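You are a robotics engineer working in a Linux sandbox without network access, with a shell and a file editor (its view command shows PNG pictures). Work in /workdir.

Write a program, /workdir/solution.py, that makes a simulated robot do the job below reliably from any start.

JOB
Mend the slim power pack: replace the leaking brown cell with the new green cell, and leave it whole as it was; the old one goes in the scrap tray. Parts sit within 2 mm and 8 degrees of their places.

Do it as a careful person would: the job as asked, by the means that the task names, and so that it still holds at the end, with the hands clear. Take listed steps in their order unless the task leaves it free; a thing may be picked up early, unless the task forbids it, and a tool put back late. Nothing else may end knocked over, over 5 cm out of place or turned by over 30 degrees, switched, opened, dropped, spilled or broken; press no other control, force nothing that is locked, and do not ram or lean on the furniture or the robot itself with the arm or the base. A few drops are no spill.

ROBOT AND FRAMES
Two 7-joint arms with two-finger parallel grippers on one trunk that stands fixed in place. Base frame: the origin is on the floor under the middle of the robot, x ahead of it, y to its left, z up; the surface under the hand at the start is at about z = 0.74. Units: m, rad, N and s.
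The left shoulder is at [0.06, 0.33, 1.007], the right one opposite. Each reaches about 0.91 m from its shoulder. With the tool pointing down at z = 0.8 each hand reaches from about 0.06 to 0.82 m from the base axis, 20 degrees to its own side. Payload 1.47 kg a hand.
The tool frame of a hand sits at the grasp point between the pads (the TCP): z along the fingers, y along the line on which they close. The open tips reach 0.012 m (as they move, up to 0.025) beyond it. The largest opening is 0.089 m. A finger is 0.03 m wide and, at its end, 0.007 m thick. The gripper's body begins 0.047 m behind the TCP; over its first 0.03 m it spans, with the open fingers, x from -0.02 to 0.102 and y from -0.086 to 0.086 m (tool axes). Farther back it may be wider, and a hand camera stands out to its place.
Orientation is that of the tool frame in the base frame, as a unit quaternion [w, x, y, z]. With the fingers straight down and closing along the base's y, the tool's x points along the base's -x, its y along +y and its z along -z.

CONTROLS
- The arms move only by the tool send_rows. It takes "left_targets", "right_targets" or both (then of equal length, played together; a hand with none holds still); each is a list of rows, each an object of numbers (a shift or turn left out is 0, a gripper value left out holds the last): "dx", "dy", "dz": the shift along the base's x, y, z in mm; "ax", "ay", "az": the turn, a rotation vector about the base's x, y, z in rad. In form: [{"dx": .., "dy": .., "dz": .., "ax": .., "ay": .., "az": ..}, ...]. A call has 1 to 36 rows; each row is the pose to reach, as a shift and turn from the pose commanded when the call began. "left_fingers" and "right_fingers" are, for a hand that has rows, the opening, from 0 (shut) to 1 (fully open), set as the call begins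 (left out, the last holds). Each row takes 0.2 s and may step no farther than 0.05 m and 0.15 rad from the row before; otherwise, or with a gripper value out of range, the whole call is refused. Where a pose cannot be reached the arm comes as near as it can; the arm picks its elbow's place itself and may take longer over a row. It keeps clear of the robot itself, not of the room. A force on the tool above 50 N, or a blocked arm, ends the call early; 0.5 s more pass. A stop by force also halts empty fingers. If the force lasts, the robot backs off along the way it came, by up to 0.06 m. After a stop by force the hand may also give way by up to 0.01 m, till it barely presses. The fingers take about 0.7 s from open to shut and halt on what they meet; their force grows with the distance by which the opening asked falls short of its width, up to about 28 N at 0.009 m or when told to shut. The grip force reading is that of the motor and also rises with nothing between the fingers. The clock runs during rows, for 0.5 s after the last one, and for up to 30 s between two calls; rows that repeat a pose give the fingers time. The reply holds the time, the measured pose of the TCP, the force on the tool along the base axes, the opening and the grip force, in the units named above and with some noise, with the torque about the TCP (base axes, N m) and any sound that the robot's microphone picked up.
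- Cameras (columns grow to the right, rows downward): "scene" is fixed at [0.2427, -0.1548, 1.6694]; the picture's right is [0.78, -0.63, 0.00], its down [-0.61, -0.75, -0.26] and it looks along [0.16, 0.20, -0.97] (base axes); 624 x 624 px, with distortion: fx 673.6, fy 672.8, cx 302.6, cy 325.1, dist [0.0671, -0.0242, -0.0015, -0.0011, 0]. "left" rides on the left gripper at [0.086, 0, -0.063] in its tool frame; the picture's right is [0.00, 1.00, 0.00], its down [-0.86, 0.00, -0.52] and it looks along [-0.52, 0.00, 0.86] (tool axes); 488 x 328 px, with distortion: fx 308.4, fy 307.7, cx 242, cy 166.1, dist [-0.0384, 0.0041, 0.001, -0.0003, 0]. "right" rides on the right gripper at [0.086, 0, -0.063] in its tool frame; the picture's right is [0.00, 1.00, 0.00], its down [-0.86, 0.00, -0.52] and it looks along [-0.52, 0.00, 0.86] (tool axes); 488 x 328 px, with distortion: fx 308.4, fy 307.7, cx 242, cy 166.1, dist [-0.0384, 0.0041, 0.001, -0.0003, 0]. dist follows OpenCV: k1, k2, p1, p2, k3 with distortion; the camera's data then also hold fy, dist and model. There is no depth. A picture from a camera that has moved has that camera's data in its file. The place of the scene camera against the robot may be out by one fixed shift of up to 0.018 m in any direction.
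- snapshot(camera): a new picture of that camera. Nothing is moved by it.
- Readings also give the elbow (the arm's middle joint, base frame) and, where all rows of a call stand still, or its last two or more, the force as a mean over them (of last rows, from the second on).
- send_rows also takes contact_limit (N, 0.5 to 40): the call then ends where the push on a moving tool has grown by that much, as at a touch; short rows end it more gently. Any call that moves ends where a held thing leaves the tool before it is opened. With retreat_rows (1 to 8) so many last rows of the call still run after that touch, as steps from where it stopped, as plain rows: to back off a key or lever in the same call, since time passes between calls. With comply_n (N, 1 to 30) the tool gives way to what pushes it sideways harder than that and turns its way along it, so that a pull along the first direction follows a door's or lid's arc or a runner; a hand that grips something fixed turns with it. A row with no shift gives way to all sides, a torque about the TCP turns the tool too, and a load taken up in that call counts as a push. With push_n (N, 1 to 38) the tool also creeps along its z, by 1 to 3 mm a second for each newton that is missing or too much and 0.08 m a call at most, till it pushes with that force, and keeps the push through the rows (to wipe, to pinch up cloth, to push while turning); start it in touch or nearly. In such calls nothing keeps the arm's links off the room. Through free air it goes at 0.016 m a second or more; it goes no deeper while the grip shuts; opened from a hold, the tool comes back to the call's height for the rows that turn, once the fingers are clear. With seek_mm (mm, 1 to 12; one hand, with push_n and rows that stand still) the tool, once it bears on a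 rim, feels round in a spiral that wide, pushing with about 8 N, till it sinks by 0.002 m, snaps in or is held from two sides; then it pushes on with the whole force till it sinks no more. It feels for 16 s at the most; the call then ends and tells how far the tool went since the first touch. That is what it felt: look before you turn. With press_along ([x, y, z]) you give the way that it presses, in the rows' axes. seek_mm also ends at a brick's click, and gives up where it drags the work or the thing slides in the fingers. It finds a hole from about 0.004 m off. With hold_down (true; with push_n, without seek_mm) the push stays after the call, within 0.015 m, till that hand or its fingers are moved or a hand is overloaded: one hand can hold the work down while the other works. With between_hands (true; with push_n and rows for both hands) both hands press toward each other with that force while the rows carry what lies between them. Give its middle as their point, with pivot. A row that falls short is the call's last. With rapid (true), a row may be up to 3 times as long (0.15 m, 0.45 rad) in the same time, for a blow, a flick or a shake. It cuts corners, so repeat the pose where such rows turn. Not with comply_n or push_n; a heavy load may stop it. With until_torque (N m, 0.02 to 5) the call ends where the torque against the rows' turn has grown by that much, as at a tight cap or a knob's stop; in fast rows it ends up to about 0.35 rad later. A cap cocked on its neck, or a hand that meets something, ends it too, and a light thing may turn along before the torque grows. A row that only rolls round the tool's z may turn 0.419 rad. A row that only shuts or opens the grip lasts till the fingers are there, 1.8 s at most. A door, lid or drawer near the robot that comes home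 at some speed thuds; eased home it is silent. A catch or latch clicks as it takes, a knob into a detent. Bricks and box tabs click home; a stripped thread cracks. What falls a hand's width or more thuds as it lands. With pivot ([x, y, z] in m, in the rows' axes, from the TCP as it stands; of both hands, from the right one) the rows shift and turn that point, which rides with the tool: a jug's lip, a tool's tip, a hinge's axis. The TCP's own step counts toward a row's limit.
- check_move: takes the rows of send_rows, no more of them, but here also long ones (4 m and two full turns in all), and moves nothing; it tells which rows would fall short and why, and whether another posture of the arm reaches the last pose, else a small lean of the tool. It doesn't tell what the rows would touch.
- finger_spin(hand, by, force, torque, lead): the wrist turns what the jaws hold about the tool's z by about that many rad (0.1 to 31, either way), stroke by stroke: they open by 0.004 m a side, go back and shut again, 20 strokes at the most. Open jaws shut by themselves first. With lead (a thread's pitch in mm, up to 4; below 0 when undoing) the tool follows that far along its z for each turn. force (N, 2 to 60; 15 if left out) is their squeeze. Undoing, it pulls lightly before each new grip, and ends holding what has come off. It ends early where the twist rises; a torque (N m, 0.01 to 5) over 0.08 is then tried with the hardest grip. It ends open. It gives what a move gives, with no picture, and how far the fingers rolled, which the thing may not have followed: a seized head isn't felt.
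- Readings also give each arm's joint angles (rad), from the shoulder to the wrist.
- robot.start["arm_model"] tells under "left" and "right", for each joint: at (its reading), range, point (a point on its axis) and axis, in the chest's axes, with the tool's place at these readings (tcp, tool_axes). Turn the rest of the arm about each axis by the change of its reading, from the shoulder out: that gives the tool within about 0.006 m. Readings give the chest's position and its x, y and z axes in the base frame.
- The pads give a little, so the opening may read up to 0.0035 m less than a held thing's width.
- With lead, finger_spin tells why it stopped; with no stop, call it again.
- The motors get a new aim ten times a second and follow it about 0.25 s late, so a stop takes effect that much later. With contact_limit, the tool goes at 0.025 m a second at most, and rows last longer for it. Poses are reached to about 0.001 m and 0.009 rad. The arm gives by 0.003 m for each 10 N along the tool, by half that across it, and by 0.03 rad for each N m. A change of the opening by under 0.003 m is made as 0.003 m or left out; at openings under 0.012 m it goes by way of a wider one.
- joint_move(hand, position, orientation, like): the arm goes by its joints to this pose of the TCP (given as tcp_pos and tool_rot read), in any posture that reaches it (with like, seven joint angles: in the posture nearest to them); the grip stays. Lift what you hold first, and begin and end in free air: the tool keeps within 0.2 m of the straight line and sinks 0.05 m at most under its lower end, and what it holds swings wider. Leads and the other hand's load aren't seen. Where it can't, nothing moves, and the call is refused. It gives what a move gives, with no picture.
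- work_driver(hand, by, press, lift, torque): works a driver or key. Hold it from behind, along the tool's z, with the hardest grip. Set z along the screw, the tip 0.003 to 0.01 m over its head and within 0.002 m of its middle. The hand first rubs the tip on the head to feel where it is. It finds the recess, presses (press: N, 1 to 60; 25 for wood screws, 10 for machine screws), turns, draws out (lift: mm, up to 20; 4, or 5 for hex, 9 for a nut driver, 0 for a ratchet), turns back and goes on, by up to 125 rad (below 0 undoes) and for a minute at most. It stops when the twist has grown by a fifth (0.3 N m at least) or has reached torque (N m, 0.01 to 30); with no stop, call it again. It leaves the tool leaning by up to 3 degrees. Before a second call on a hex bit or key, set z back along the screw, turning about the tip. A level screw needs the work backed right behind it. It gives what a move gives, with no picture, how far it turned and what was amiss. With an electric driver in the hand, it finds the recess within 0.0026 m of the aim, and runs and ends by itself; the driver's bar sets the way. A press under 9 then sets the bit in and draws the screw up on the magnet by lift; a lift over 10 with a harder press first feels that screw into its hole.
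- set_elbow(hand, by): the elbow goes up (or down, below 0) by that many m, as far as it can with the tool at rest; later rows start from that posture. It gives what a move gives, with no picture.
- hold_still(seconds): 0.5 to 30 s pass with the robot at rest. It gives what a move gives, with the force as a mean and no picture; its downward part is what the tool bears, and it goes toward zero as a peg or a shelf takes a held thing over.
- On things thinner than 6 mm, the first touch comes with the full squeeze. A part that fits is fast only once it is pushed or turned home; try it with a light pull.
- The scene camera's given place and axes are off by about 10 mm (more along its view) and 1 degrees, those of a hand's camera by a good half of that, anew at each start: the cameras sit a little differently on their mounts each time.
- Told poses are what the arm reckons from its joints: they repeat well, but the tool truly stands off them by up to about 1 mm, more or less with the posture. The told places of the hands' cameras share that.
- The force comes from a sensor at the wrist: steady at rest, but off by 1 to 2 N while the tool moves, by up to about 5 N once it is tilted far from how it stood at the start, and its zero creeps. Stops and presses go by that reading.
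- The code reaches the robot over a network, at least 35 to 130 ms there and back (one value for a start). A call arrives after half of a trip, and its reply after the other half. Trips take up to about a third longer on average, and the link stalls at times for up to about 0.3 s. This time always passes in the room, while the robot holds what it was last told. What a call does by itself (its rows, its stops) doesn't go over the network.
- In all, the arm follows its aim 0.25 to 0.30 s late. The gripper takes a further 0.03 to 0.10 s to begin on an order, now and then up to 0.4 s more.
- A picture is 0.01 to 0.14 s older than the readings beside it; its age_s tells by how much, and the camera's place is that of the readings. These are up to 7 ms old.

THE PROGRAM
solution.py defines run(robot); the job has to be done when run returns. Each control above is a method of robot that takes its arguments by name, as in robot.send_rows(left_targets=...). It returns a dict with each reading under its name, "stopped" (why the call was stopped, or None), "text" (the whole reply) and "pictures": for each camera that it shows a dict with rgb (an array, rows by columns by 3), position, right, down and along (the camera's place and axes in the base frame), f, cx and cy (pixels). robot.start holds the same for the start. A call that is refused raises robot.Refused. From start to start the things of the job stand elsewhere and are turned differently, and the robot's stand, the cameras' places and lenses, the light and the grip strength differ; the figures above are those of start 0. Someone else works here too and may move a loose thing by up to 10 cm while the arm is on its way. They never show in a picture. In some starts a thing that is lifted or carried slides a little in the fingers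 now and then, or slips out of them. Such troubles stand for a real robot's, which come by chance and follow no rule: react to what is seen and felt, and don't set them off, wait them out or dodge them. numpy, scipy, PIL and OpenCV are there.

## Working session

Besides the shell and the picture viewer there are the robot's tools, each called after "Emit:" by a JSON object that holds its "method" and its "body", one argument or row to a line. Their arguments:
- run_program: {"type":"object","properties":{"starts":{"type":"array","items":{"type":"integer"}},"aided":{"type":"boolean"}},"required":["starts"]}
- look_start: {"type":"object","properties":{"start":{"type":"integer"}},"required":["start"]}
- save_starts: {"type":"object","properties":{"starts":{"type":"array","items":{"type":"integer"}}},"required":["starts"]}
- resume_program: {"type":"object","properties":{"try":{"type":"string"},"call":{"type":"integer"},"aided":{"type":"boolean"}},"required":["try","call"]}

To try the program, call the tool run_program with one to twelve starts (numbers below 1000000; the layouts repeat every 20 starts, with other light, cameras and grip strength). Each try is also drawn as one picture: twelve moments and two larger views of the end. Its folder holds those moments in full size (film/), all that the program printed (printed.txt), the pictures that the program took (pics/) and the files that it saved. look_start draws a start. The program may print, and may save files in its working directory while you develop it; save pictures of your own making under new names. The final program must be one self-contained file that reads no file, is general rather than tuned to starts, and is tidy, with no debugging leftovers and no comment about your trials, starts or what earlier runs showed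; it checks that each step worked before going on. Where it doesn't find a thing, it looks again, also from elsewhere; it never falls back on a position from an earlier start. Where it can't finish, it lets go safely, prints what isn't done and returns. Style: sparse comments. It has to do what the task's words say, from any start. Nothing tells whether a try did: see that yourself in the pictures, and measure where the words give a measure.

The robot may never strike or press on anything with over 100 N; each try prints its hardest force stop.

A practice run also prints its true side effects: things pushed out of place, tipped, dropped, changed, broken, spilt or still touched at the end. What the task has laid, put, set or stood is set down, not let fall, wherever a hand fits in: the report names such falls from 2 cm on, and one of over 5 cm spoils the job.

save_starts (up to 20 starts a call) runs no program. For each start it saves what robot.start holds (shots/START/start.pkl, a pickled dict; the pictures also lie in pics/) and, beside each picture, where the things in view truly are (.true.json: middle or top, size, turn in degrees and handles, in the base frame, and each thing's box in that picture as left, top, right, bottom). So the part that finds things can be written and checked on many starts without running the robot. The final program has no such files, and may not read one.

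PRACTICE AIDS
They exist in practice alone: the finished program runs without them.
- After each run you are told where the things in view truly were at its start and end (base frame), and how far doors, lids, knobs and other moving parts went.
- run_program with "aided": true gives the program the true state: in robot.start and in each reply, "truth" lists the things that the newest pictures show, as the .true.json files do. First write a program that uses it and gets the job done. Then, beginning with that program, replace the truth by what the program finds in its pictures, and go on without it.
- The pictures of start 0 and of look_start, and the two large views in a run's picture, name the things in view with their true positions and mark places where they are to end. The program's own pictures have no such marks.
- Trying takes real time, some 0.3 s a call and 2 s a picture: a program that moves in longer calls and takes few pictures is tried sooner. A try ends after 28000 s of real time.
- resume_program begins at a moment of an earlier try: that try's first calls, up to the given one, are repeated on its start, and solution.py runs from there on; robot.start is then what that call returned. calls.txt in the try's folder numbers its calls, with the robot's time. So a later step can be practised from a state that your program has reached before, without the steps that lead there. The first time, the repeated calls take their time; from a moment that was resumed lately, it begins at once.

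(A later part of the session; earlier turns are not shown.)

```bash
cd /workdir; cat dev/p1.py
```

```text
"""Replace the power pack's leaking cell. The left hand does the work; the right one holds the pack."""
import pickle, time  #DBG
import cv2
import numpy as np
from numpy.linalg import inv, norm
from scipy.optimize import least_squares
from scipy.spatial.transform import Rotation

MM = 0.001
DEG = np.pi / 180
LOG = []  #DBG
def note(*a): LOG.append(' '.join(str(np.round(np.float64(x), 1).tolist()).replace(',', '') if isinstance(x, (np.ndarray, float, np.floating)) else str(x) for x in a))  #DBG
def six(T): return np.r_[T[:3, 3] / MM, rotvec(T) / DEG]  #DBG


class Trouble(Exception):
    """A step that did not work."""


class OutOfReach(Trouble):
    """A place that the arm cannot get to from its present posture."""


# Poses are 4 x 4 matrices.

def shift(x=0.0, y=0.0, z=0.0):
    T = np.eye(4)
    T[:3, 3] = x, y, z
    return T


def turn(x=0.0, y=0.0, z=0.0):
    T = np.eye(4)
    T[:3, :3] = Rotation.from_rotvec([x, y, z]).as_matrix()
    return T


def flat(x, y, z, yaw):
    return shift(x, y, z) @ turn(z=yaw)


def nudge(v):
    return shift(*v[:3]) @ turn(*v[3:6])


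def at_height(T, z):
    return shift(z=z - T[2, 3]) @ T


def apply(T, points):
    return np.asarray(points, float) @ T[:3, :3].T + T[:3, 3]


def rotvec(T):
    return Rotation.from_matrix(T[:3, :3]).as_rotvec()


def yaw_of(T):
    return np.arctan2(-T[0, 1], T[1, 1])


def wrap(angle):
    return (angle + np.pi) % (2 * np.pi) - np.pi


def near(A, B, distance, angle):
    return norm(A[:3, 3] - B[:3, 3]) < distance and norm(rotvec(inv(A) @ B)) < angle


def tip_reach(gap):
    """How far the finger tips stand beyond the TCP at this opening."""
    return np.sqrt(0.055 ** 2 - (gap / 2 - 0.0085) ** 2) - 0.0296


def leaning(angle):
    """Fingers down, camera toward +x, the hand leaning back toward -x."""
    return turn(y=-angle) @ turn(x=np.pi)


def slant(gap):
    """The working pose, given for the pads' low corner: it clears the pack's posts and the camera looks straight down."""
    return leaning(30 * DEG) @ shift(0.0138, 0, 0.0006 - tip_reach(gap))


TABLE = 0.740
OPEN = 0.089
LENS = shift(0.0863, 0, -0.0632) @ turn(y=-31.13 * DEG) @ turn(z=np.pi / 2)

# The pack's frame lies on the table under its middle, with x toward the white head.
PACK_TOP = 27 * MM
MARKS = np.array([[31, -12.6, 27], [31, 12.6, 27]] + [[51.1, y, 27] for y in (-9, -3, 3, 9)]) * MM

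# Weights of red, green and blue.
DARK = np.float32([-1, -1, -1]) / 3
GREEN = np.float32([-0.7, 1, -0.3])
WARM = np.float32([0.7, 0, -0.7])
YELLOW = np.float32([0.3, 0.5, -0.8])


def blur(image, sigma):
    return cv2.GaussianBlur(image, (0, 0), sigma)


def sample(image, uv, outside=cv2.BORDER_REPLICATE):
    uv = np.float32(uv)
    grid = uv if uv.ndim == 3 else uv[None]
    values = cv2.remap(image, grid[..., 0], grid[..., 1], cv2.INTER_LINEAR, borderMode=outside)
    return values if uv.ndim == 3 else values[0]


def mesh(xs, ys, z):
    x, y = np.meshgrid(xs, ys)
    return np.stack([x, y, np.full_like(x, z, float)], -1)


class Shot:
    """A picture of the working hand's camera, scaled so that the bare table reads 1 in each colour."""

    def __init__(self, picture, tool, gap, lens):
        self.tool, self.gap = tool, gap
        self.focal = np.array([picture["f"], picture["fy"]])
        self.centre = np.array([picture["cx"], picture["cy"]])
        self.dist = np.array(picture["dist"], float)
        rgb = np.float32(picture["rgb"]) + 1
        grey = rgb.mean(2)
        lit = grey > 0.6 * np.median(grey)
        self.image = np.float32(rgb / np.median(rgb[lit] / grey[lit, None], 0) / np.median(grey[lit]))
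        self.mount(lens)

    def mount(self, lens):
        self.eye = self.tool @ lens
        self.frame = np.pad(np.ones(np.subtract(self.image.shape[:2], 4), np.float32), 2)
        self.clear = self.frame.copy()
        section = ((-0.5, 0), (8, 0), (13, -14), (18, -50), (-0.5, -50))
        for side in (-1, 1):
            finger = [[x, side * (self.gap / 2 + y * MM), tip_reach(self.gap) + z * MM]
                      for x in (-0.0155, 0.017) for y, z in section]
            corners = np.int32(self.pixels(apply(self.tool, finger)).round())
            cv2.fillConvexPoly(self.clear, cv2.convexHull(corners), 0)

    def pixels(self, points, eye=None):
        eye = self.eye if eye is None else eye
        p = (points - eye[:3, 3]) @ eye[:3, :3]
        x, y = np.moveaxis((p[..., :2] / np.maximum(p[..., 2:], MM)).clip(-2, 2), -1, 0)
        k1, k2, p1, p2, k3 = self.dist
        r = x * x + y * y
        g = 1 + r * (k1 + r * (k2 + r * k3))
        return self.centre + self.focal * np.stack([x * g + 2 * p1 * x * y + p2 * (r + 2 * x * x),
                                                    y * g + p1 * (r + 2 * y * y) + 2 * p2 * x * y], -1)

    def points(self, uv, z):
        xy = cv2.undistortPoints((np.reshape(uv, (-1, 1, 2)) - self.centre) / self.focal, np.eye(3), self.dist)[:, 0]
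        rays = np.c_[xy, np.ones(len(xy))] @ self.eye[:3, :3].T
        return self.eye[:3, 3] + rays * (z - self.eye[2, 3]) / np.minimum(rays[:, 2:], -0.3)

    def scale(self, z):
        """Pixels to the millimetre at this height."""
        return self.focal[0] * MM / (self.eye[2, 3] - z)

    def colours(self, points):
        return sample(self.image, self.pixels(points))

    def sees(self, points):
        uv = self.pixels(points)
        between = abs(apply(inv(self.tool), points)[..., 1]) < self.gap / 2 + 0.6 * MM
        clear, frame = (sample(mask, uv, cv2.BORDER_CONSTANT) for mask in (self.clear, self.frame))
        return np.where(between, frame, clear) > 0.99

    def edges(self, pose, lines, colour, reach, least):
        """Where, across each expected edge, the colour falls most steeply from inside to outside."""
        uv, ahead, out = (self.pixels(apply(pose, lines[0] + step * MM)) for step in (0, lines[1], lines[2]))
        normal = (ahead - uv)[:, ::-1] * [1, -1] / np.maximum(norm(ahead - uv, axis=1, keepdims=True), 1e-9)
        normal *= np.sign(((out - uv) * normal).sum(1, keepdims=True))
        steps = np.arange(-reach - 1, reach + 1.1, 0.5)
        profile = sample(blur(self.image @ colour, 0.8), uv[:, None] + normal[:, None] * steps[:, None])
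        fall = profile[:, :-2] - profile[:, 2:]
        best = (fall * (1 - 0.4 * (steps[1:-1] / reach) ** 2))[:, 1:-1].argmax(1) + 1
        a, b, c = (fall[np.arange(len(best)), best + i] for i in (-1, 0, 1))
        offset = steps[best + 1] + 0.25 * ((a - c) / np.minimum(a + c - 2 * b, -1e-6)).clip(-2, 2)
        return uv + normal * offset[:, None], normal, (b > least) & (abs(offset) < reach - 0.25)


def outline(segments, spacing=1.5):
    """Points, directions and outward directions along segments (start, end, outward) given in mm."""
    rows = []
    for start, end, outward in segments:
        length = norm(np.subtract(end, start))
        for point in np.linspace(start, end, int(length / spacing) + 2):
            rows.append([point * MM, np.subtract(end, start) / length, outward])
    return np.moveaxis(np.array(rows, float), 1, 0)


def box_sides(eye, x, y, height, corner, inset=0):
    """A box's outline as seen from the eye: the foot of each side that shows, else its top edge."""
    segments, beyond = [], 3 + inset * eye[2] / height
    for s in (-1, 1):
        u, z = (x - inset, -height) if s * eye[0] > x + beyond else (x, 0)
        segments.append(((s * u, corner - y, z), (s * u, y - corner, z), (s, 0, 0)))
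        v, z = (y - inset, -height) if s * eye[1] > y + beyond else (y, 0)
        segments.append(((corner - x, s * v, z), (x - corner, s * v, z), (0, s, 0)))
    return segments


def cell_sides(eye, start, end):
    across = np.array([0, eye[2], -eye[1]]) / np.hypot(eye[1], eye[2])
    return [(s * 8 * across + [start, 0, 0], s * 8 * across + [end, 0, 0], s * across) for s in (-1, 1)]


def cell_ring(eye, x, outward):
    angles = np.arctan2(eye[1], eye[2]) + np.array([-0.75, -0.25, 0.25, 0.75])
    ring = [(x, 8 * np.sin(a), 8 * np.cos(a)) for a in angles]
    return [(a, b, (outward, 0, 0)) for a, b in zip(ring, ring[1:])]


# A shape gives, for an eye in the thing's own frame (mm), its outlines with their colours and least contrasts.

def cover_shape(eye):
    return [(outline(box_sides(eye, 43, 27, 18, 3), 2.5), DARK, 0.018)]


def tray_shape(eye):
    return [(outline(box_sides(eye, 55, 40, 30, 8, 2.5), 3), YELLOW, 0.04)]


def clamp_shape(eye):
    segments = []
    for s in (-1, 1):
        ends, sides = (-3 if s * eye[1] > 26 else -0.5), (-3 if s * eye[0] > 17 else -0.5)
        segments.append(((-7.5, 20.1 * s, ends), (7.5, 20.1 * s, ends), (0, s, 0)))
        segments.append(((21.25 * s, -3, -4.5), (21.25 * s, 3, -4.5), (s, 0, 0)))
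        for t in (-1, 1):
            segments.append(((11 * s, 6.5 * t, sides), (11 * s, 16.5 * t, sides), (s, 0, 0)))
            segments.append(((14 * s, 4.45 * t, -4.3), (19 * s, 4.45 * t, -4.3), (0, t, 0)))
    return [(outline(segments, 1.2), WARM, 0.04)]


def new_cell_shape(eye):
    return [(outline(cell_sides(eye, -30, 16) + cell_ring(eye, -32, -1) + cell_ring(eye, 18.5, 1)), GREEN, 0.025),
            (outline(cell_sides(eye, 21, 29) + cell_ring(eye, 31.5, 1)), WARM, 0.04)]


def old_cell_shape(eye):
    return [(outline(cell_sides(eye, -30, 29) + cell_ring(eye, -32, -1) + cell_ring(eye, 31.5, 1)), WARM, 0.015)]


def looks_right(shot, shape, pose):
    """Whether the inside of a matched outline has the thing's own colour."""
    xs, ys = {tray_shape: ([-45, -20, 0, 20, 45], [-37.5, 37.5]), cover_shape: (range(-36, 37, 6), range(-20, 21, 5)),
              clamp_shape: (range(-8, 9, 4), range(-16, 17, 4))}.get(shape, (range(-28, 5, 2), [-5, 0, 5]))
    points = apply(pose, mesh(xs, ys, 0).reshape(-1, 3) * MM)
    r, g, b = shot.colours(points[shot.sees(points)]).T if shot.sees(points).any() else np.zeros((3, 1))
    right = {tray_shape: b < 0.55 * g, new_cell_shape: g > 1.2 * r, clamp_shape: r > 1.45 * g,
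             cover_shape: (r < 1.08 * b) & (g < 1.08 * b)}.get(shape, (r > 1.1 * g) & (r < 1.1) & (b > 0.45 * g))
    return right.mean() > (0.9 if shape is cover_shape else 0.5)


FINGER = np.array([[(16.2, 47.8, 9.75), (16.2, 50.4, 9.75), (1, 0, 1)],
                   [(13.2, 44.4, 10.8), (-9.8, 44.4, 10.8), (0, -1, 1)],
                   [(-14.2, 44.4, 5.7), (-14.2, 44.4, -8.3), (-1, -1, 0)],
                   [(16.2, 51.3, 8.2), (16.2, 51.3, -0.3), (1, 1, 0)]])
OPEN_FINGERS = outline(np.r_[FINGER, FINGER * [1, -1, 1]], 1.6)


def solve(misses, start, spread, slack):
    """Least squares that discounts misses well over slack pixels and keeps each unknown within about its spread."""
    def errors(v):
        miss = misses(v)
        return np.r_[miss / (1 + (miss / slack) ** 2) ** 0.33, v / spread]

    return least_squares(errors, start, x_scale=MM, max_nfev=30).x


def fit(shots, shape, pose, spread, reaches=(8, 4, 2.5)):
    """Pull a shape onto the pictures' edges, straying by about spread (mm, degrees). Gives the pose and the share that fits."""
    spread = np.multiply(spread, [MM] * 3 + [DEG] * 3)
    v = np.zeros(6)
    for reach in reaches:
        now, matches, expected = pose @ nudge(v), [], 0
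        for shot in shots:
            groups = [(lines[0], *shot.edges(now, lines, colour, reach, least))
                      for lines, colour, least in shape(apply(inv(now), shot.eye[:3, 3]) / MM)]
            points, uv, normal, found = map(np.concatenate, zip(*groups))
            visible = shot.sees(apply(now, points))
            expected += max(visible.sum(), 0.5 * len(points))
            matches.append((shot, points[found & visible], uv[found & visible], normal[found & visible]))

        def misses(v):
            moved = pose @ nudge(v)
            return np.concatenate([((shot.pixels(apply(moved, points)) - uv) * normal).sum(1) for shot, points, uv, normal in matches])

        v = solve(misses, v, spread, reach / 5)
    return pose @ nudge(v), (abs(misses(v)) < 1.2).sum() / expected


def candidates(shot, shape, z, allowed, count=4):
    """The likeliest flat poses of a shape anywhere in the picture."""
    pitch = 2 * MM
    h, w = shot.image.shape[:2]
    seen = shot.points([[0, 0], [w, 0], [0, h], [w, h]], z)
    grid = mesh(*(np.arange(seen[:, i].min() - 0.02, seen[:, i].max() + 0.02, pitch) for i in (0, 1)), z)
    uv = shot.pixels(grid)
    view = sample(blur(shot.image, max(0.6, shot.scale(z))), uv)
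    valid = cv2.erode(sample(shot.clear, uv, cv2.BORDER_CONSTANT), np.ones((3, 3)))
    groups = []
    for lines, colour, least in shape(np.array([0, 0, 1000.0])):
        slope = np.stack(np.gradient(view @ colour)[::-1], -1) * valid[..., None]
        slope /= norm(slope, axis=2, keepdims=True) + 1.5 * least
        groups.append((lines, blur(slope, 0.9)))
    total = sum(len(lines[0]) for lines, _ in groups)
    radius = int(max(norm(lines[0], axis=1).max() for lines, _ in groups) / pitch) + 1
    yaws = np.arange(0, 360, 5) * DEG
    scores = np.zeros((len(yaws), *valid.shape), np.float32)
    for score, yaw in zip(scores, yaws):
        for lines, slope in groups:
            u, v = (apply(turn(z=yaw), lines[0])[:, :2] / pitch + radius).round().astype(int).T
            kernel = np.zeros((2 * radius + 1, 2 * radius + 1, 2), np.float32)
            np.add.at(kernel, (v, u), -apply(turn(z=yaw), lines[2])[:, :2] / total)
            for i in (0, 1):
                score += cv2.filter2D(slope[..., i], -1, kernel[..., i], borderType=cv2.BORDER_CONSTANT)
    best = scores.max(0) * allowed(grid)
    poses = []
    while len(poses) < count and best.max() > 0.15:
        v, u = np.unravel_index(best.argmax(), best.shape)
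        poses.append(flat(*grid[v, u], yaws[scores[:, v, u].argmax()]))
        cv2.circle(best, (int(u), int(v)), 6, 0, -1)
    return poses


def spot(shot, point, colour, radius):
    """The centre, in pixels, of a small coloured mark on white near the point."""
    uv = shot.pixels(point)
    offsets = np.moveaxis(np.mgrid[-1.3:1.31:0.1, -1.3:1.31:0.1], 0, -1)
    far = norm(offsets, axis=2)
    offsets *= max(2.2, radius * shot.scale(point[2]))
    for _ in range(5):
        patch = sample(shot.image, uv + offsets)
        white = np.median(patch[(far > 1) & (far < 1.3)], 0)
        ink = (patch / white - 1) @ np.float32(colour) * (far < 1)
        if ink.max() < 0.08 or white.min() < 0.7:
            return None
        ink = np.maximum(ink - 0.25 * ink.max(), 0)
        uv = uv + np.tensordot(ink, offsets) / ink.sum()
    return uv if sample(shot.clear, [uv], cv2.BORDER_CONSTANT)[0] > 0.99 else None


def marks_seen(shot, pack):
    """Which of the head's two crosses and four lamps show, and where."""
    looks = [((0.5, -1, -0.3), 3.6)] * 2 + [((-1, -0.3, 0.5), 2.4)] * 4
    found = [spot(shot, point, *look) for point, look in zip(apply(pack, MARKS), looks)]
    index = np.flatnonzero([uv is not None for uv in found])
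    return index, np.reshape([found[i] for i in index], (-1, 2))


def fit_pack(shot, pack):
    for count, tolerance in ((2, 6 * MM), (6, 1.5 * MM)):
        index, uv = marks_seen(shot, pack)
        if list(index[:2]) != [0, 1]:
            return None
        seen, marks = shot.points(uv[:count], pack[2, 3] + PACK_TOP), MARKS[index[:count]]
        good = norm(seen - apply(pack, marks), axis=1) < tolerance
        if not good[:2].all():
            return None
        seen, marks = seen[good] @ [1, 1j, 0], marks[good] @ [1, 1j, 0]
        yaw = np.angle(np.vdot(marks - marks.mean(), seen - seen.mean()))
        origin = seen.mean() - marks.mean() * np.exp(1j * yaw)
        pack = flat(origin.real, origin.imag, pack[2, 3], yaw)
    return pack


def find_pack(shot, table, allowed):
    """The pack's pose, from two red crosses on a head that is whiter than all round it."""
    r, g, b = np.moveaxis(shot.image, 2, 0)
    scale = shot.scale(table + PACK_TOP)
    red = (r - (g + b) / 2) / (blur(g, 2 * scale) + 0.1)
    red = blur(red, 1.2 * scale) - blur(red, 3 * scale)
    v, u = np.nonzero((red == cv2.dilate(red, np.ones((7, 7)))) & (red > 0.025) & (blur(b, 3 * scale) > 0.65))
    order = np.argsort(-red[v, u])[:40]
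    if len(order) < 2:
        return None
    places = shot.points(np.c_[u, v][order], table + PACK_TOP)
    places = places[allowed(places)]
    head = np.array([[x, y, 27] for x in (38, 45) for y in (-21, -7, 7, 21)]) * MM
    around = np.array([[x, s * y, 27] for x, y in ((44, 39), (15, 12.5), (70, 12.5)) for s in (-1, 1)]) * MM
    best, pack = 0.1, None
    for a in places:
        for b in places[abs(norm(places - a, axis=1) - 0.0252) < 0.003]:
            pose = flat(*(a + b)[:2] / 2, table, np.arctan2(a[0] - b[0], b[1] - a[1])) @ shift(-MARKS[0, 0])
            white = np.sort(shot.colours(apply(pose, head)).min(1))[1]
            score = 1 - np.sort(shot.colours(apply(pose, around)).min(1))[-3] / white
            fitted = fit_pack(shot, pose) if white > 0.8 and score > best else None
            if fitted is not None and len(marks_seen(shot, fitted)[0]) > 3:
                best, pack = score, fitted
    return pack


def finger_edges(shots, lens, reach):
    """The open fingers' edges, from those pictures that have something plain and light behind them."""
    seen = []
    for shot in shots:
        shot.mount(lens)
        uv, normal, found = shot.edges(shot.tool, OPEN_FINGERS, DARK, reach, 0.07)
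        behind = sample(shot.image, uv + 3 * normal)
        found &= (behind.min(1) > 0.6) & (np.ptp(behind, axis=1) < 0.2) & (sample(shot.frame, uv, cv2.BORDER_CONSTANT) > 0.99)
        seen.append(np.where(found[:, None], uv, np.nan))
    found = np.isfinite(seen)[..., 0].any(0)
    return OPEN_FINGERS[0][found], np.nanmedian(np.array(seen)[:, found], 0), normal[found]


def calibrate(shots, views=(), pack=np.eye(4)):
    """The camera's true place on the hand, from the open fingers and from views (shot, indices, pixels) of the pack's marks."""
    pixels = shots[0].pixels
    backdrop = blur(np.max([shot.image.min(2) for shot in shots], 0).clip(0, 0.9), 1)
    offsets = np.moveaxis(np.mgrid[-14:15, -14:15, -26:27:2], 0, -1).reshape(-1, 1, 3) * MM
    outside, inside = (sample(backdrop, pixels(OPEN_FINGERS[0] + s * OPEN_FINGERS[2] - offsets @ LENS[:3, :3].T, LENS))
                       for s in (MM, -MM))
    v = np.r_[offsets[(outside - inside).mean(1).argmax(), 0], np.zeros(7)]
    spread = np.array([6, 6, 8, 10, 10, 10, 50, 50, 0.7, 200]) * MM
    for reach in (6, 3, 3):
        points, uv, normal = finger_edges(shots, LENS @ nudge(v), reach)

        def misses(v):
            lens, moved = LENS @ nudge(v), pack @ flat(*v[6:])
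            marks = [(pixels(apply(moved, MARKS[i]), shot.tool @ lens) - seen).ravel() for shot, i, seen in views]
            return np.concatenate([2 * ((pixels(points, lens) - uv) * normal).sum(1), *marks])

        v = solve(misses, v, 3 * spread, reach / 4)
    both = min((points[:, 1] > 0).sum(), (points[:, 1] < 0).sum()) > 9
    miss = np.percentile(abs(misses(v)), 85) if both else np.inf
    note('calib', v / MM, 'miss x100', miss * 100, len(points), len(views))  #DBG
    return LENS @ nudge(v), pack @ flat(*v[6:]), miss


class Bench:
    """A map of the bare table, and the leaflet that stands at its far side."""
    PITCH = 2 * MM

    def __init__(self, shots, table):
        self.grid = mesh(np.arange(0.1, 0.85, self.PITCH), np.arange(-0.5, 0.56, self.PITCH), table)
        self.seen, self.free = np.any([self.read(shot) for shot in shots], 0)
        self.leaflet = self.find_leaflet()

    def read(self, shot):
        uv = shot.pixels(self.grid)
        view = np.log(sample(blur(shot.image, 1.1 * shot.scale(self.grid[0, 0, 2])), uv))
        seen = cv2.erode(sample(shot.clear, uv, cv2.BORDER_CONSTANT), np.ones((5, 5))) > 0.99
        grey = view.mean(2)
        plain = seen & (np.hypot(*np.gradient(grey)) < 0.035) & (np.ptp(view, axis=2) < 0.25) & (grey > -0.7)
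        count, labels, stats, _ = cv2.connectedComponentsWithStats(cv2.erode(np.uint8(plain), np.ones((3, 3))))
        wide = [i for i in range(1, count) if stats[i, 4] > 2000 and abs(np.median(grey[labels == i])) < 0.22]
        return seen, cv2.dilate(np.uint8(np.isin(labels, wide)), np.ones((3, 3))) > 0

    def cells(self, points):
        return (points[..., :2] - self.grid[0, 0, :2]) / self.PITCH

    def find_leaflet(self):
        """The middle of the leaflet's foot: a long straight border of the bare table. Its x points into the leaflet."""
        free = np.float32(self.free)
        taken = np.float32(self.seen & ~self.free)
        best, pose = 0.15, flat(0.75, 0, self.grid[0, 0, 2], 0)
        for yaw in np.arange(-30, 31) * DEG:
            strip = apply(flat(0.62, 0, self.grid[0, 0, 2], yaw), mesh(np.arange(-0.2, 0.2, 0.002), np.arange(-0.45, 0.45, 0.005), 0))
            before, beyond = (sample(m, self.cells(strip), cv2.BORDER_CONSTANT) for m in (free, taken))
            border = before[:, :-6] * beyond[:, 3:-3] * beyond[:, 6:] - 0.2 * before[:, 6:]
            score = cv2.blur(border, (3, 84), borderType=cv2.BORDER_CONSTANT)
            v, u = np.unravel_index(score.argmax(), score.shape)
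            if score[v, u] > best:
                best, pose = score[v, u], flat(*strip[v, u + 4], yaw)
        note('leaflet', pose[:2, 3] / MM, yaw_of(pose) / DEG, best * 100)  #DBG
        return pose

    def open_table(self, points):
        x, y, _ = np.moveaxis(apply(inv(self.leaflet), points), -1, 0)
        return ((x < 0) | (abs(y) > 0.24)) & (abs(points[..., 1]) < 0.47) & (points[..., 0] < 0.8)

    def is_free(self, pose, half):
        patch = apply(pose, mesh(*(np.linspace(-h, h, int(h / 0.0015)) for h in half), 0))
        return self.open_table(patch).all() and sample(np.float32(self.free), self.cells(patch), cv2.BORDER_CONSTANT).min() > 0.4

    def mark(self, pose, half, free=False):
        x, y, _ = np.moveaxis(apply(inv(pose), self.grid), -1, 0)
        self.free[(abs(x) < half[0]) & (abs(y) < half[1])] = free

    def clearance(self, tools, gap):
        """The least distance of the hand from the leaflet over these poses."""
        wide = 0.03 + gap / 2
        balls = np.array([[0, s * y, z, r] for s in (-1, 1) for y, z, r in ((gap / 2, 0.008, 0.022), (wide, -0.05, 0.025))]
                         + [[0.094, 0, -0.079, 0.023], [0.005, 0, -0.09, 0.052]]
                         + [[0, 0, z, 0.05] for z in (-0.15, -0.2, -0.25, -0.29)])
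        x, y, z = np.concatenate([apply(inv(self.leaflet) @ T, balls[:, :3]) for T in tools]).T
        face = z * np.sin(28 * DEG) - x * np.cos(28 * DEG)
        return (np.max([face, abs(y) - 0.23, z - 0.27], 0) - np.tile(balls[:, 3], len(tools))).min()
```

```bash
cd /workdir; sed -n 1,400p dev/p2.py
```

```text
class Part:
    """A loose thing. In mm: its origin's height when it lies on the table, half its footprint,
    where the pads' low corner takes it, its width there, and its place in the pack."""

    def __init__(self, name, shape, height, half, grip=(0, 0, 0), width=0, seat=None):
        self.name, self.shape = name, shape
        self.height, self.width = height * MM, width * MM
        self.half, self.grip = np.multiply(half, MM), shift(*np.multiply(grip, MM))
        self.seat = None if seat is None else shift(*np.multiply(seat, MM))
        self.pose, self.seated = None, seat is not None
        self.snapped = self.jammed = False
        self.misses = self.tries = 0

    @property
    def is_cell(self):
        return self.width < 0.02

    def upright(self, pose):
        """The same pose, less any roll of a cell about its axis."""
        x, y, z = pose[:3, 0]
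        return flat(*pose[:3, 3], np.arctan2(y, x)) @ turn(y=-np.arcsin(z)) if self.is_cell else pose


HEAD_GRIP = shift(0.047, 0, 0.019) @ leaning(-29 * DEG) @ shift(z=-0.0215)
HOLDER_HOME = flat(0.30, -0.50, 1.06, -90 * DEG) @ leaning(-25 * DEG)
HALF_TURN = turn(z=np.pi)
WRIST = (0, 0, -0.247)
CARRY = 0.036


def raised(T, dz):
    return shift(z=dz) @ T


def level(T):
    return flat(*T[:3, 3], yaw_of(T))


def heading(tool):
    return wrap(yaw_of(tool) + np.pi)


class Arm:
    def __init__(self, job, name):
        self.job, self.name = job, name
        self.side = 1 if name == "left" else -1
        self.aim = self.pose

    def read(self, key):
        return self.job.state[f"{self.name}_{key}"]

    @property
    def pose(self):
        w, x, y, z = self.read("tool_rot")
        return shift(*self.read("tcp_pos")) @ turn(*Rotation.from_quat([x, y, z, w]).as_rotvec())

    @property
    def gap(self):
        return self.read("finger_gap")

    def bearing(self, T):
        x, y, _ = apply(T, WRIST)
        return np.arctan2(y - 0.33 * self.side, x - 0.06)

    def strain(self, T):
        """How far this pose puts the wrist outside the region where the arm moves freely."""
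        x, y, _ = apply(T, WRIST)
        radius = np.hypot(y - 0.33 * self.side, x - 0.06)
        return max(0, 0.33 - radius, radius - 0.6, 0.3 - np.hypot(x, y))

    def path(self, goals, step, swing, laps=None):
        """Poses through the goals, with so many extra laps about the vertical on each leg, and the wrist's roll at the end."""
        poses, here, roll = [], self.aim, self.read("joint angles")[6]
        for goal, lap in zip(goals, laps or [0] * len(goals)):
            spin = wrap(yaw_of(goal) - yaw_of(here)) + 2 * np.pi * lap
            roll += self.side * (spin - wrap(self.bearing(goal) - self.bearing(here)))
            tip = rotvec(inv(turn(z=spin) @ here) @ goal)
            move = goal[:3, 3] - here[:3, 3]
            count = int(max(norm(move) / step, (abs(spin) + norm(tip)) / swing)) + 1
            for s in np.arange(1, count + 1) / count:
                poses.append(shift(*s * move) @ here @ turn(*here[2, :3] * s * spin) @ turn(*s * tip))
            here = goal
        return poses, roll

    def rows(self, poses):
        rows, last = [], np.zeros(3)
        for T in poses:
            r = rotvec(T @ inv(self.aim))
            other = r * (1 - 2 * np.pi / max(norm(r), 1e-9))
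            last = other if norm(other - last) < norm(r - last) else r
            values = np.r_[(T[:3, 3] - self.aim[:3, 3]) / MM, last]
            rows.append(dict(zip(("dx", "dy", "dz", "ax", "ay", "az"), map(float, values))))
        return {f"{self.name}_targets": rows}

    def at_hub(self, T):
        """The same pose in the middle of the table, where the hand can turn any way."""
        return shift(0.42 - T[0, 3], 0.05 * self.side - T[1, 3]) @ T

    def unwind(self):
        """Go to the middle of the table by the joints, into a posture with the elbow up."""
        self.go(at_height(self.aim, self.job.table + 0.13))
        goal = self.at_hub(self.aim)
        x, y, z, w = Rotation.from_matrix(goal[:3, :3]).as_quat().tolist()
        like = [-self.side * self.bearing(goal), 0.2, 0, 2, 0, 1.2, 0]
        joints = self.read("joint angles")  #DBG
        self.job.state = self.job.robot.joint_move(hand=self.name, position=goal[:3, 3].tolist(), orientation=[w, x, y, z], like=like)
        note('unwound', np.array(joints), np.array(self.read("joint angles")))  #DBG
        self.aim = self.pose

    def route(self, goal, *then):
        """Goals and laps that lead over the things to the goal and on, clear of the leaflet and the joints' stops, or None."""
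        bench, top = self.job.bench, max(self.aim[2, 3], goal[2, 3])
        start, end = at_height(self.aim, top), at_height(goal, top)
        ways = [([start], [end, goal, *then])]
        if bench:
            back = shift(*-0.09 * bench.leaflet[:3, 0])
            ways.append(([start, back @ start], [back @ end, end, goal, *then]))
            ways.append(([start, self.at_hub(start)], [self.at_hub(end), end, goal, *then]))
        for before, after in ways:
            goals, options = before + after, []
            for lap in (0, -1, 1):
                laps = [0] * len(before) + [lap] + [0] * (len(after) - 1)
                poses, roll = self.path(goals, 0.3, 0.7, laps)
                if abs(roll) < 3.7:
                    options.append((abs(roll) + 0.9 * abs(lap), laps, poses))
            for _, laps, poses in sorted(options, key=lambda option: option[0]):
                if bench and bench.clearance(self.path(goals, 0.04, 0.2, laps)[0], 0.066) < min(0.005, bench.clearance([self.aim], 0.066) - MM):
                    note('leaflet in the way')  #DBG
                    continue
                text = self.job.robot.check_move(**self.rows(poses))["text"]
                if "every row is in reach" in text:
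                    return goals[:len(goals) - len(then)], laps
                note('no route', laps, text[:130].replace('\n', ' '))  #DBG
        return None

    def go(self, *goals, gap=None, step=0.04, rest=1, laps=None, **how):
        """Move through the goals; gives the reason if the move was cut short."""
        poses = self.path(goals, step, 0.13, laps)[0] or [self.aim]
        poses += poses[-1:] * rest
        if gap is not None:
            how[f"{self.name}_fingers"] = float(min(1, gap / OPEN))
        for i in range(0, len(poses), 30):
            reply = self.job.send(**self.rows(poses[i:i + 30]), **how)
            self.aim = poses[i:i + 30][-1]
            if reply["stopped"] or "out of reach" in reply["text"]:
                note(" stop", self.name, (reply["stopped"] or "out of reach").split("): ")[-1][:95].replace('the force on the tool changed by as much as was asked; the commanded pose now lies on the row', 'touch'), np.array(self.read('ft_force')))  #DBG
                self.aim = self.pose
                return reply["stopped"] or "out of reach"
        # The joints stop a little at random, so only part of a small miss is a lasting error.
        miss = inv(self.aim) @ self.pose
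        if goals and norm(miss[:3, 3]) > 0.0015: note(' miss', self.name, six(miss))  #DBG
        if goals and rest and norm(self.read("ft_force")) < 4:
            self.aim = self.aim @ nudge((0.35 if norm(miss[:3, 3]) < 3 * MM else 1) * np.r_[miss[:3, 3], rotvec(miss)])
        return None

    def reach(self, goal, *then, **how):
        """Travel to the goal, if it and the poses that are to follow are in reach."""
        route = self.route(goal, *then)
        stop = route and self.go(*route[0], laps=route[1], rest=2, **how)
        if stop:
            raise (OutOfReach if "reach" in stop or "blocked" in stop else Trouble)(f"the {self.name} hand was stopped on its way")
        return route is not None

    def travel(self, goal, *then, **how):
        if not self.reach(goal, *then, **how):
            raise OutOfReach(f"the place is out of the {self.name} hand's reach")

    def settle(self, goal):
        for _ in range(4):
            if self.go(goal, rest=2) or near(self.pose, goal, 0.7 * MM, 0.7 * DEG):
                break

    def fingers(self, gap):
        self.go(gap=gap, rest=3)

    def lower(self, goal, slow=0.005, limit=3.0):
        """Feel down to the goal, the last stretch slowly; gives how far above it the hand stopped."""
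        if self.aim[2, 3] < goal[2, 3] + slow + MM or not self.go(raised(goal, slow), step=3 * MM, contact_limit=limit):
            self.go(goal, step=MM, contact_limit=limit)
        return self.pose[2, 3] - goal[2, 3]


class Job:
    def __init__(self, robot):
        self.robot, self.state, self.sounds = robot, robot.start, []
        self.hand, self.holder = Arm(self, "left"), Arm(self, "right")
        self.lens, self.table, self.bench, self.pack = LENS, TABLE, None, None
        self.open_shots, self.holding, self.working = [], False, False
        self.held = self.taken = self.in_hand = self.slid_from = None
        self.cover = Part("cover", cover_shape, 20, (43, 27), (-6, 0, -13.5), 54, (-17, 0, 27))
        self.clamp = Part("clamp", clamp_shape, 11.3, (21, 20), (-3.5, 0, -7.5), 40, (-16.5, 0, 24))
        self.old = Part("old cell", old_cell_shape, 8, (33, 8), (-4, 0, -4.5), 16)
        self.new = Part("new cell", new_cell_shape, 8, (33, 8), (-4, 0, -4.5), 16)
        self.tray = Part("tray", tray_shape, 30, (55, 40))
        self.dump = []  #DBG

    def send(self, **call):
        self.state = self.robot.send_rows(**call)
        for arm in (self.hand, self.holder):
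            if f"{arm.name}_targets" not in call and not near(arm.aim, arm.pose, 5 * MM, 3 * DEG):
                arm.aim = arm.pose
        self.sounds += [line for line in self.state["text"].splitlines() if line.startswith("heard")]
        if 'heard' in self.state['text']: note('  ', self.sounds[-1])  #DBG
        return self.state

    def look(self, tag=''):
        reply = self.robot.snapshot(camera="left")
        self.truth = reply.get('truth')  #DBG
        self.dump.append(dict(tag=tag, pic=reply['pictures']['left'], tool=self.hand.pose, gap=self.hand.gap, lens=self.lens, pack=self.pack, truth=self.truth, held=self.held and self.held.name, in_hand=self.in_hand, taken=self.taken))  #DBG
        note('#%d' % (len(self.dump) - 1), tag, 't', self.state['t'], 'gap', self.hand.gap / MM, 'q357', np.array(self.hand.read('joint angles'))[[2, 4, 6]])  #DBG
        return Shot(reply["pictures"]["left"], self.hand.pose, self.hand.gap, self.lens)

    def err(self, name, pose):  #DBG
        key, dz = {'cover': ('cell cover', 10), 'clamp': ('cell clamp', 5.7), 'old cell': ('leaking brown cell', 0), 'new cell': ('green cell', 0), 'tray': ('scrap tray', 15), 'pack': ('slim power pack', -13.5)}[name]  #DBG
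        t = [t for t in self.truth or [] if t['name'] == key]  #DBG
        if not t or pose is None: return ''  #DBG
        t.sort(key=lambda t: norm(np.array(t['centre']) - pose[:3, 3]))  #DBG
        return 'err %s tilt %s' % (six(inv(flat(*t[0]['centre'], t[0]['yaw'] * DEG) @ shift(z=dz * MM)) @ pose)[[0, 1, 2, 5]].round(1).tolist(), t[0].get('tilt'))  #DBG

    # Finding

    def survey(self):
        shots = []
        for y in (0.34, 0.17, 0, -0.17):
            if any(self.hand.reach(flat(x, y, TABLE + 0.23, -90 * DEG) @ slant(OPEN), gap=OPEN) for x in (0.46, 0.40)):
                shots.append(self.look('survey'))
        return shots

    def views_round(self, place):
        """Pictures of a place and its surroundings, from low down while something is carried, else of the whole table too."""
        self.free_pack()
        if place is not None:
            height = self.carry_height() if self.held else self.table + 0.14
            for x, y in ((0, 0), (0.09, 0), (-0.09, 0), (0, 0.11), (0, -0.11)):
                spots = [flat(*place[:2, 3], height, yaw) @ shift(x - 0.055, y) for yaw in (heading(self.hand.aim), -90 * DEG)]
                if any(self.hand.reach(spot @ slant(self.hand.gap), gap=None if self.held else OPEN) for spot in spots):
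                    yield self.look('round')
        if self.held is None:
            yield from self.survey()

    def is_other_cell(self, pose):
        if self.new.seat is None:
            return False
        x, y, _ = (inv(self.pack @ shift(y=-2 * self.new.seat[1, 3]) @ self.new.seat) @ pose)[:3, 3]
        return abs(x) < 0.02 and abs(y) < 0.007 and abs(wrap(yaw_of(pose) - yaw_of(self.pack))) < 6 * DEG

    def search(self, part, shots):
        """The best match of a part in these pictures, if there is a good one."""
        best, found = 0.62, None
        for shot in shots:
            for pose in candidates(shot, part.shape, self.table + part.height, self.bench.open_table):
                pose, share = fit([shot], part.shape, pose, (5, 5, 0.5 if part is self.tray else 6, 0.3, 0.3, 6))
                if share > best and looks_right(shot, part.shape, pose) and not (part is self.new and self.is_other_cell(pose)):
                    best, found = share, level(pose)
        if found is not None and part is self.cover and found[:3, 0] @ part.pose[:3, 0] < 0:
            found = found @ HALF_TURN
        note('search', part.name, best * 100, self.err(part.name, found))  #DBG
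        return found

    def find(self, part):
        for shot in self.views_round(part.pose):
            pose = self.search(part, [shot])
            if pose is not None:
                part.pose = pose
                return
        raise Trouble(f"the {part.name} was not found")

    def see_pack(self, shot):
        """Update the pack's pose from a picture; tells whether it is still about where it was."""
        pack = fit_pack(shot, self.pack)
        if pack is None:
            pack = find_pack(shot, self.table, self.bench.open_table)
        if pack is None:
            return False
        note('  pack', six(inv(self.pack) @ pack)[[0, 1, 5]], len(marks_seen(shot, pack)[0]), self.err('pack', pack))  #DBG
        stayed, self.pack = near(pack, self.pack, 5 * MM, 5 * DEG), pack
        self.bench.mark(pack, (0.062, 0.029))
        return stayed

    def find_the_pack(self):
        for shot in self.views_round(None if self.pack is None else self.pack @ shift(0.04)):
            pack = find_pack(shot, self.table, self.bench.open_table)
            if pack is not None:
                self.pack = pack
                return
        raise Trouble("the pack was not found")

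    def check_pack(self, tag=''):
        """A picture in which the pack shows where it was expected."""
        shot = self.look(tag)
        expected = self.pack
        if not self.see_pack(shot):
            if self.pack is expected:
                self.find_the_pack()
            raise Trouble("the pack has moved")
        return shot

    def on_pack(self, part):
        x, y, z = (inv(self.pack) @ part.pose)[:3, 3]
        return abs(x) < 0.075 and abs(y) < 0.04 and z > part.height + 2.5 * MM

    def off_seat(self, part):
        """How far a part is from its seat: sideways, upward, and in angle."""
        off = inv(self.pack @ part.seat) @ part.pose
        if part is self.clamp and off[0, 0] < 0:
            off = off @ HALF_TURN
        return norm(off[:2, 3]), off[2, 3], norm(rotvec(part.upright(off)))

    def opening(self, part):
        if not part.is_cell:
            return part.width + (0.012, 0.006)[part.misses % 2]
        return part.width + (2.2 * MM if self.on_pack(part) else (0.010, 0.004)[part.misses % 2])

    def is_keyed(self, part):
        """Whether a part has to go back a certain way round."""
        return part in (self.new, self.cover)

    def ways(self, part):
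        """The turns of the hand against a part with which it may take it, best first."""
        plain = abs(wrap(yaw_of(part.pose) - yaw_of(self.pack))) < 90 * DEG
        return [np.eye(4), HALF_TURN] if self.is_keyed(part) or plain else [HALF_TURN, np.eye(4)]

    def pinpoint(self, part, shots):
        """The pose of a part that may lie high or tilted, from two pictures; None if it is not there."""
        ray = shots[0].eye[:3, 3] - part.pose[:3, 3]
        heights = [part.pose[2, 3]] + [self.table + part.height + z for z in (0, 0.008, 0.016, 0.024)]
        best, found = 0.55, None
        for z in heights:
            start = shift(*ray * (z - part.pose[2, 3]) / ray[2]) @ part.pose
            pose, share = fit(shots, part.shape, start, (6, 6, 5, 0.1 if part.is_cell else 5, 5, 8), (12, 6, 3, 2.5))
            if share > best and looks_right(shots[0], part.shape, pose) and not (part is self.new and self.is_other_cell(pose)):
                best, found = share, part.upright(pose)
            if best > 0.85:
                break
        if found is not None: note('  pinpoint', part.name, 'share', best * 100, 'z', (found[2, 3] - self.table - part.height) / MM, 'tilt', rotvec(inv(level(found)) @ found)[:2] / DEG, self.err(part.name, found))  #DBG
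        if found is not None and near(found, at_height(level(found), self.table + part.height), 2 * MM, 5 * DEG):
            found = fit(shots, part.shape, at_height(level(found), self.table + part.height), (3, 3, 0.3, 0.05, 0.05, 3), (4, 2.5))[0]
        return found

    def locate(self, part):
        """Measure where a loose part lies, ending above it; gives the turn of the hand against it."""
        for _ in range(4):
            if part.pose is None:
                self.find(part)
            self.free_pack()
            for way in self.ways(part):
                grip = level(part.pose) @ way @ part.grip @ slant(part.width)
                aside = level(part.pose) @ way @ shift(-0.035, 0.03 * np.sign(heading(grip) + 1e-9), 0.065) @ slant(OPEN)
                self.rise()
                if self.hand.reach(aside, raised(grip, 0.04), grip, gap=OPEN):
                    break
            else:
                raise OutOfReach(f"the {part.name} is out of reach")
            shots = [self.look('aside ' + part.name)]
            self.hand.go(level(part.pose) @ way @ shift(-0.012, 0, 0.035) @ slant(OPEN), gap=part.width + 0.03, rest=3)
            shots.append(self.look('above ' + part.name))
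            if norm((part.pose - self.pack)[:2, 3]) < 0.07:
                any(self.see_pack(shot) for shot in shots[::-1])
            pose = self.pinpoint(part, shots)
            if pose is None:
                self.find(part)
                continue
            expected, part.pose = part.pose, pose
            if near(level(pose), level(expected), 0.015, 15 * DEG):
                return way
        raise Trouble(f"the {part.name} could not be made out")

    # Handling

    def carry_height(self):
        return self.table + CARRY + self.held.height

    def rise(self):
        """Take the empty hand straight up, over everything on the table."""
        if self.hand.aim[2, 3] < self.table + 0.085:
            self.hand.go(at_height(self.hand.aim, self.table + 0.09), step=0.015)

    def hold_pack(self):
        if self.holding:
            return
        self.rise()
        self.hand.travel(self.pack @ shift(-0.035, 0, 0.06) @ slant(OPEN), gap=0.066)
        self.check_pack('before holder')
        grip = self.pack @ HEAD_GRIP
        self.holder.travel(self.pack @ shift(0.04, 0, 0.16) @ HEAD_GRIP, raised(grip, 0.03), grip, gap=0.066)
        self.holder.go(raised(grip, 0.03), rest=2)
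        self.check_pack('holder above')
        grip = self.pack @ HEAD_GRIP
        self.holder.settle(raised(grip, 0.025))
        if self.holder.lower(grip, 0.002) > 3 * MM:
            raise Trouble("the holding hand met something")
        self.holder.fingers(0)
        note('holder gap', self.holder.gap / MM, np.array(self.holder.read('ft_force')))  #DBG
        if abs(self.holder.gap - 0.053) > 0.004:
            raise Trouble("the holding hand missed the pack")
        self.holding = True

    def free_pack(self):
```

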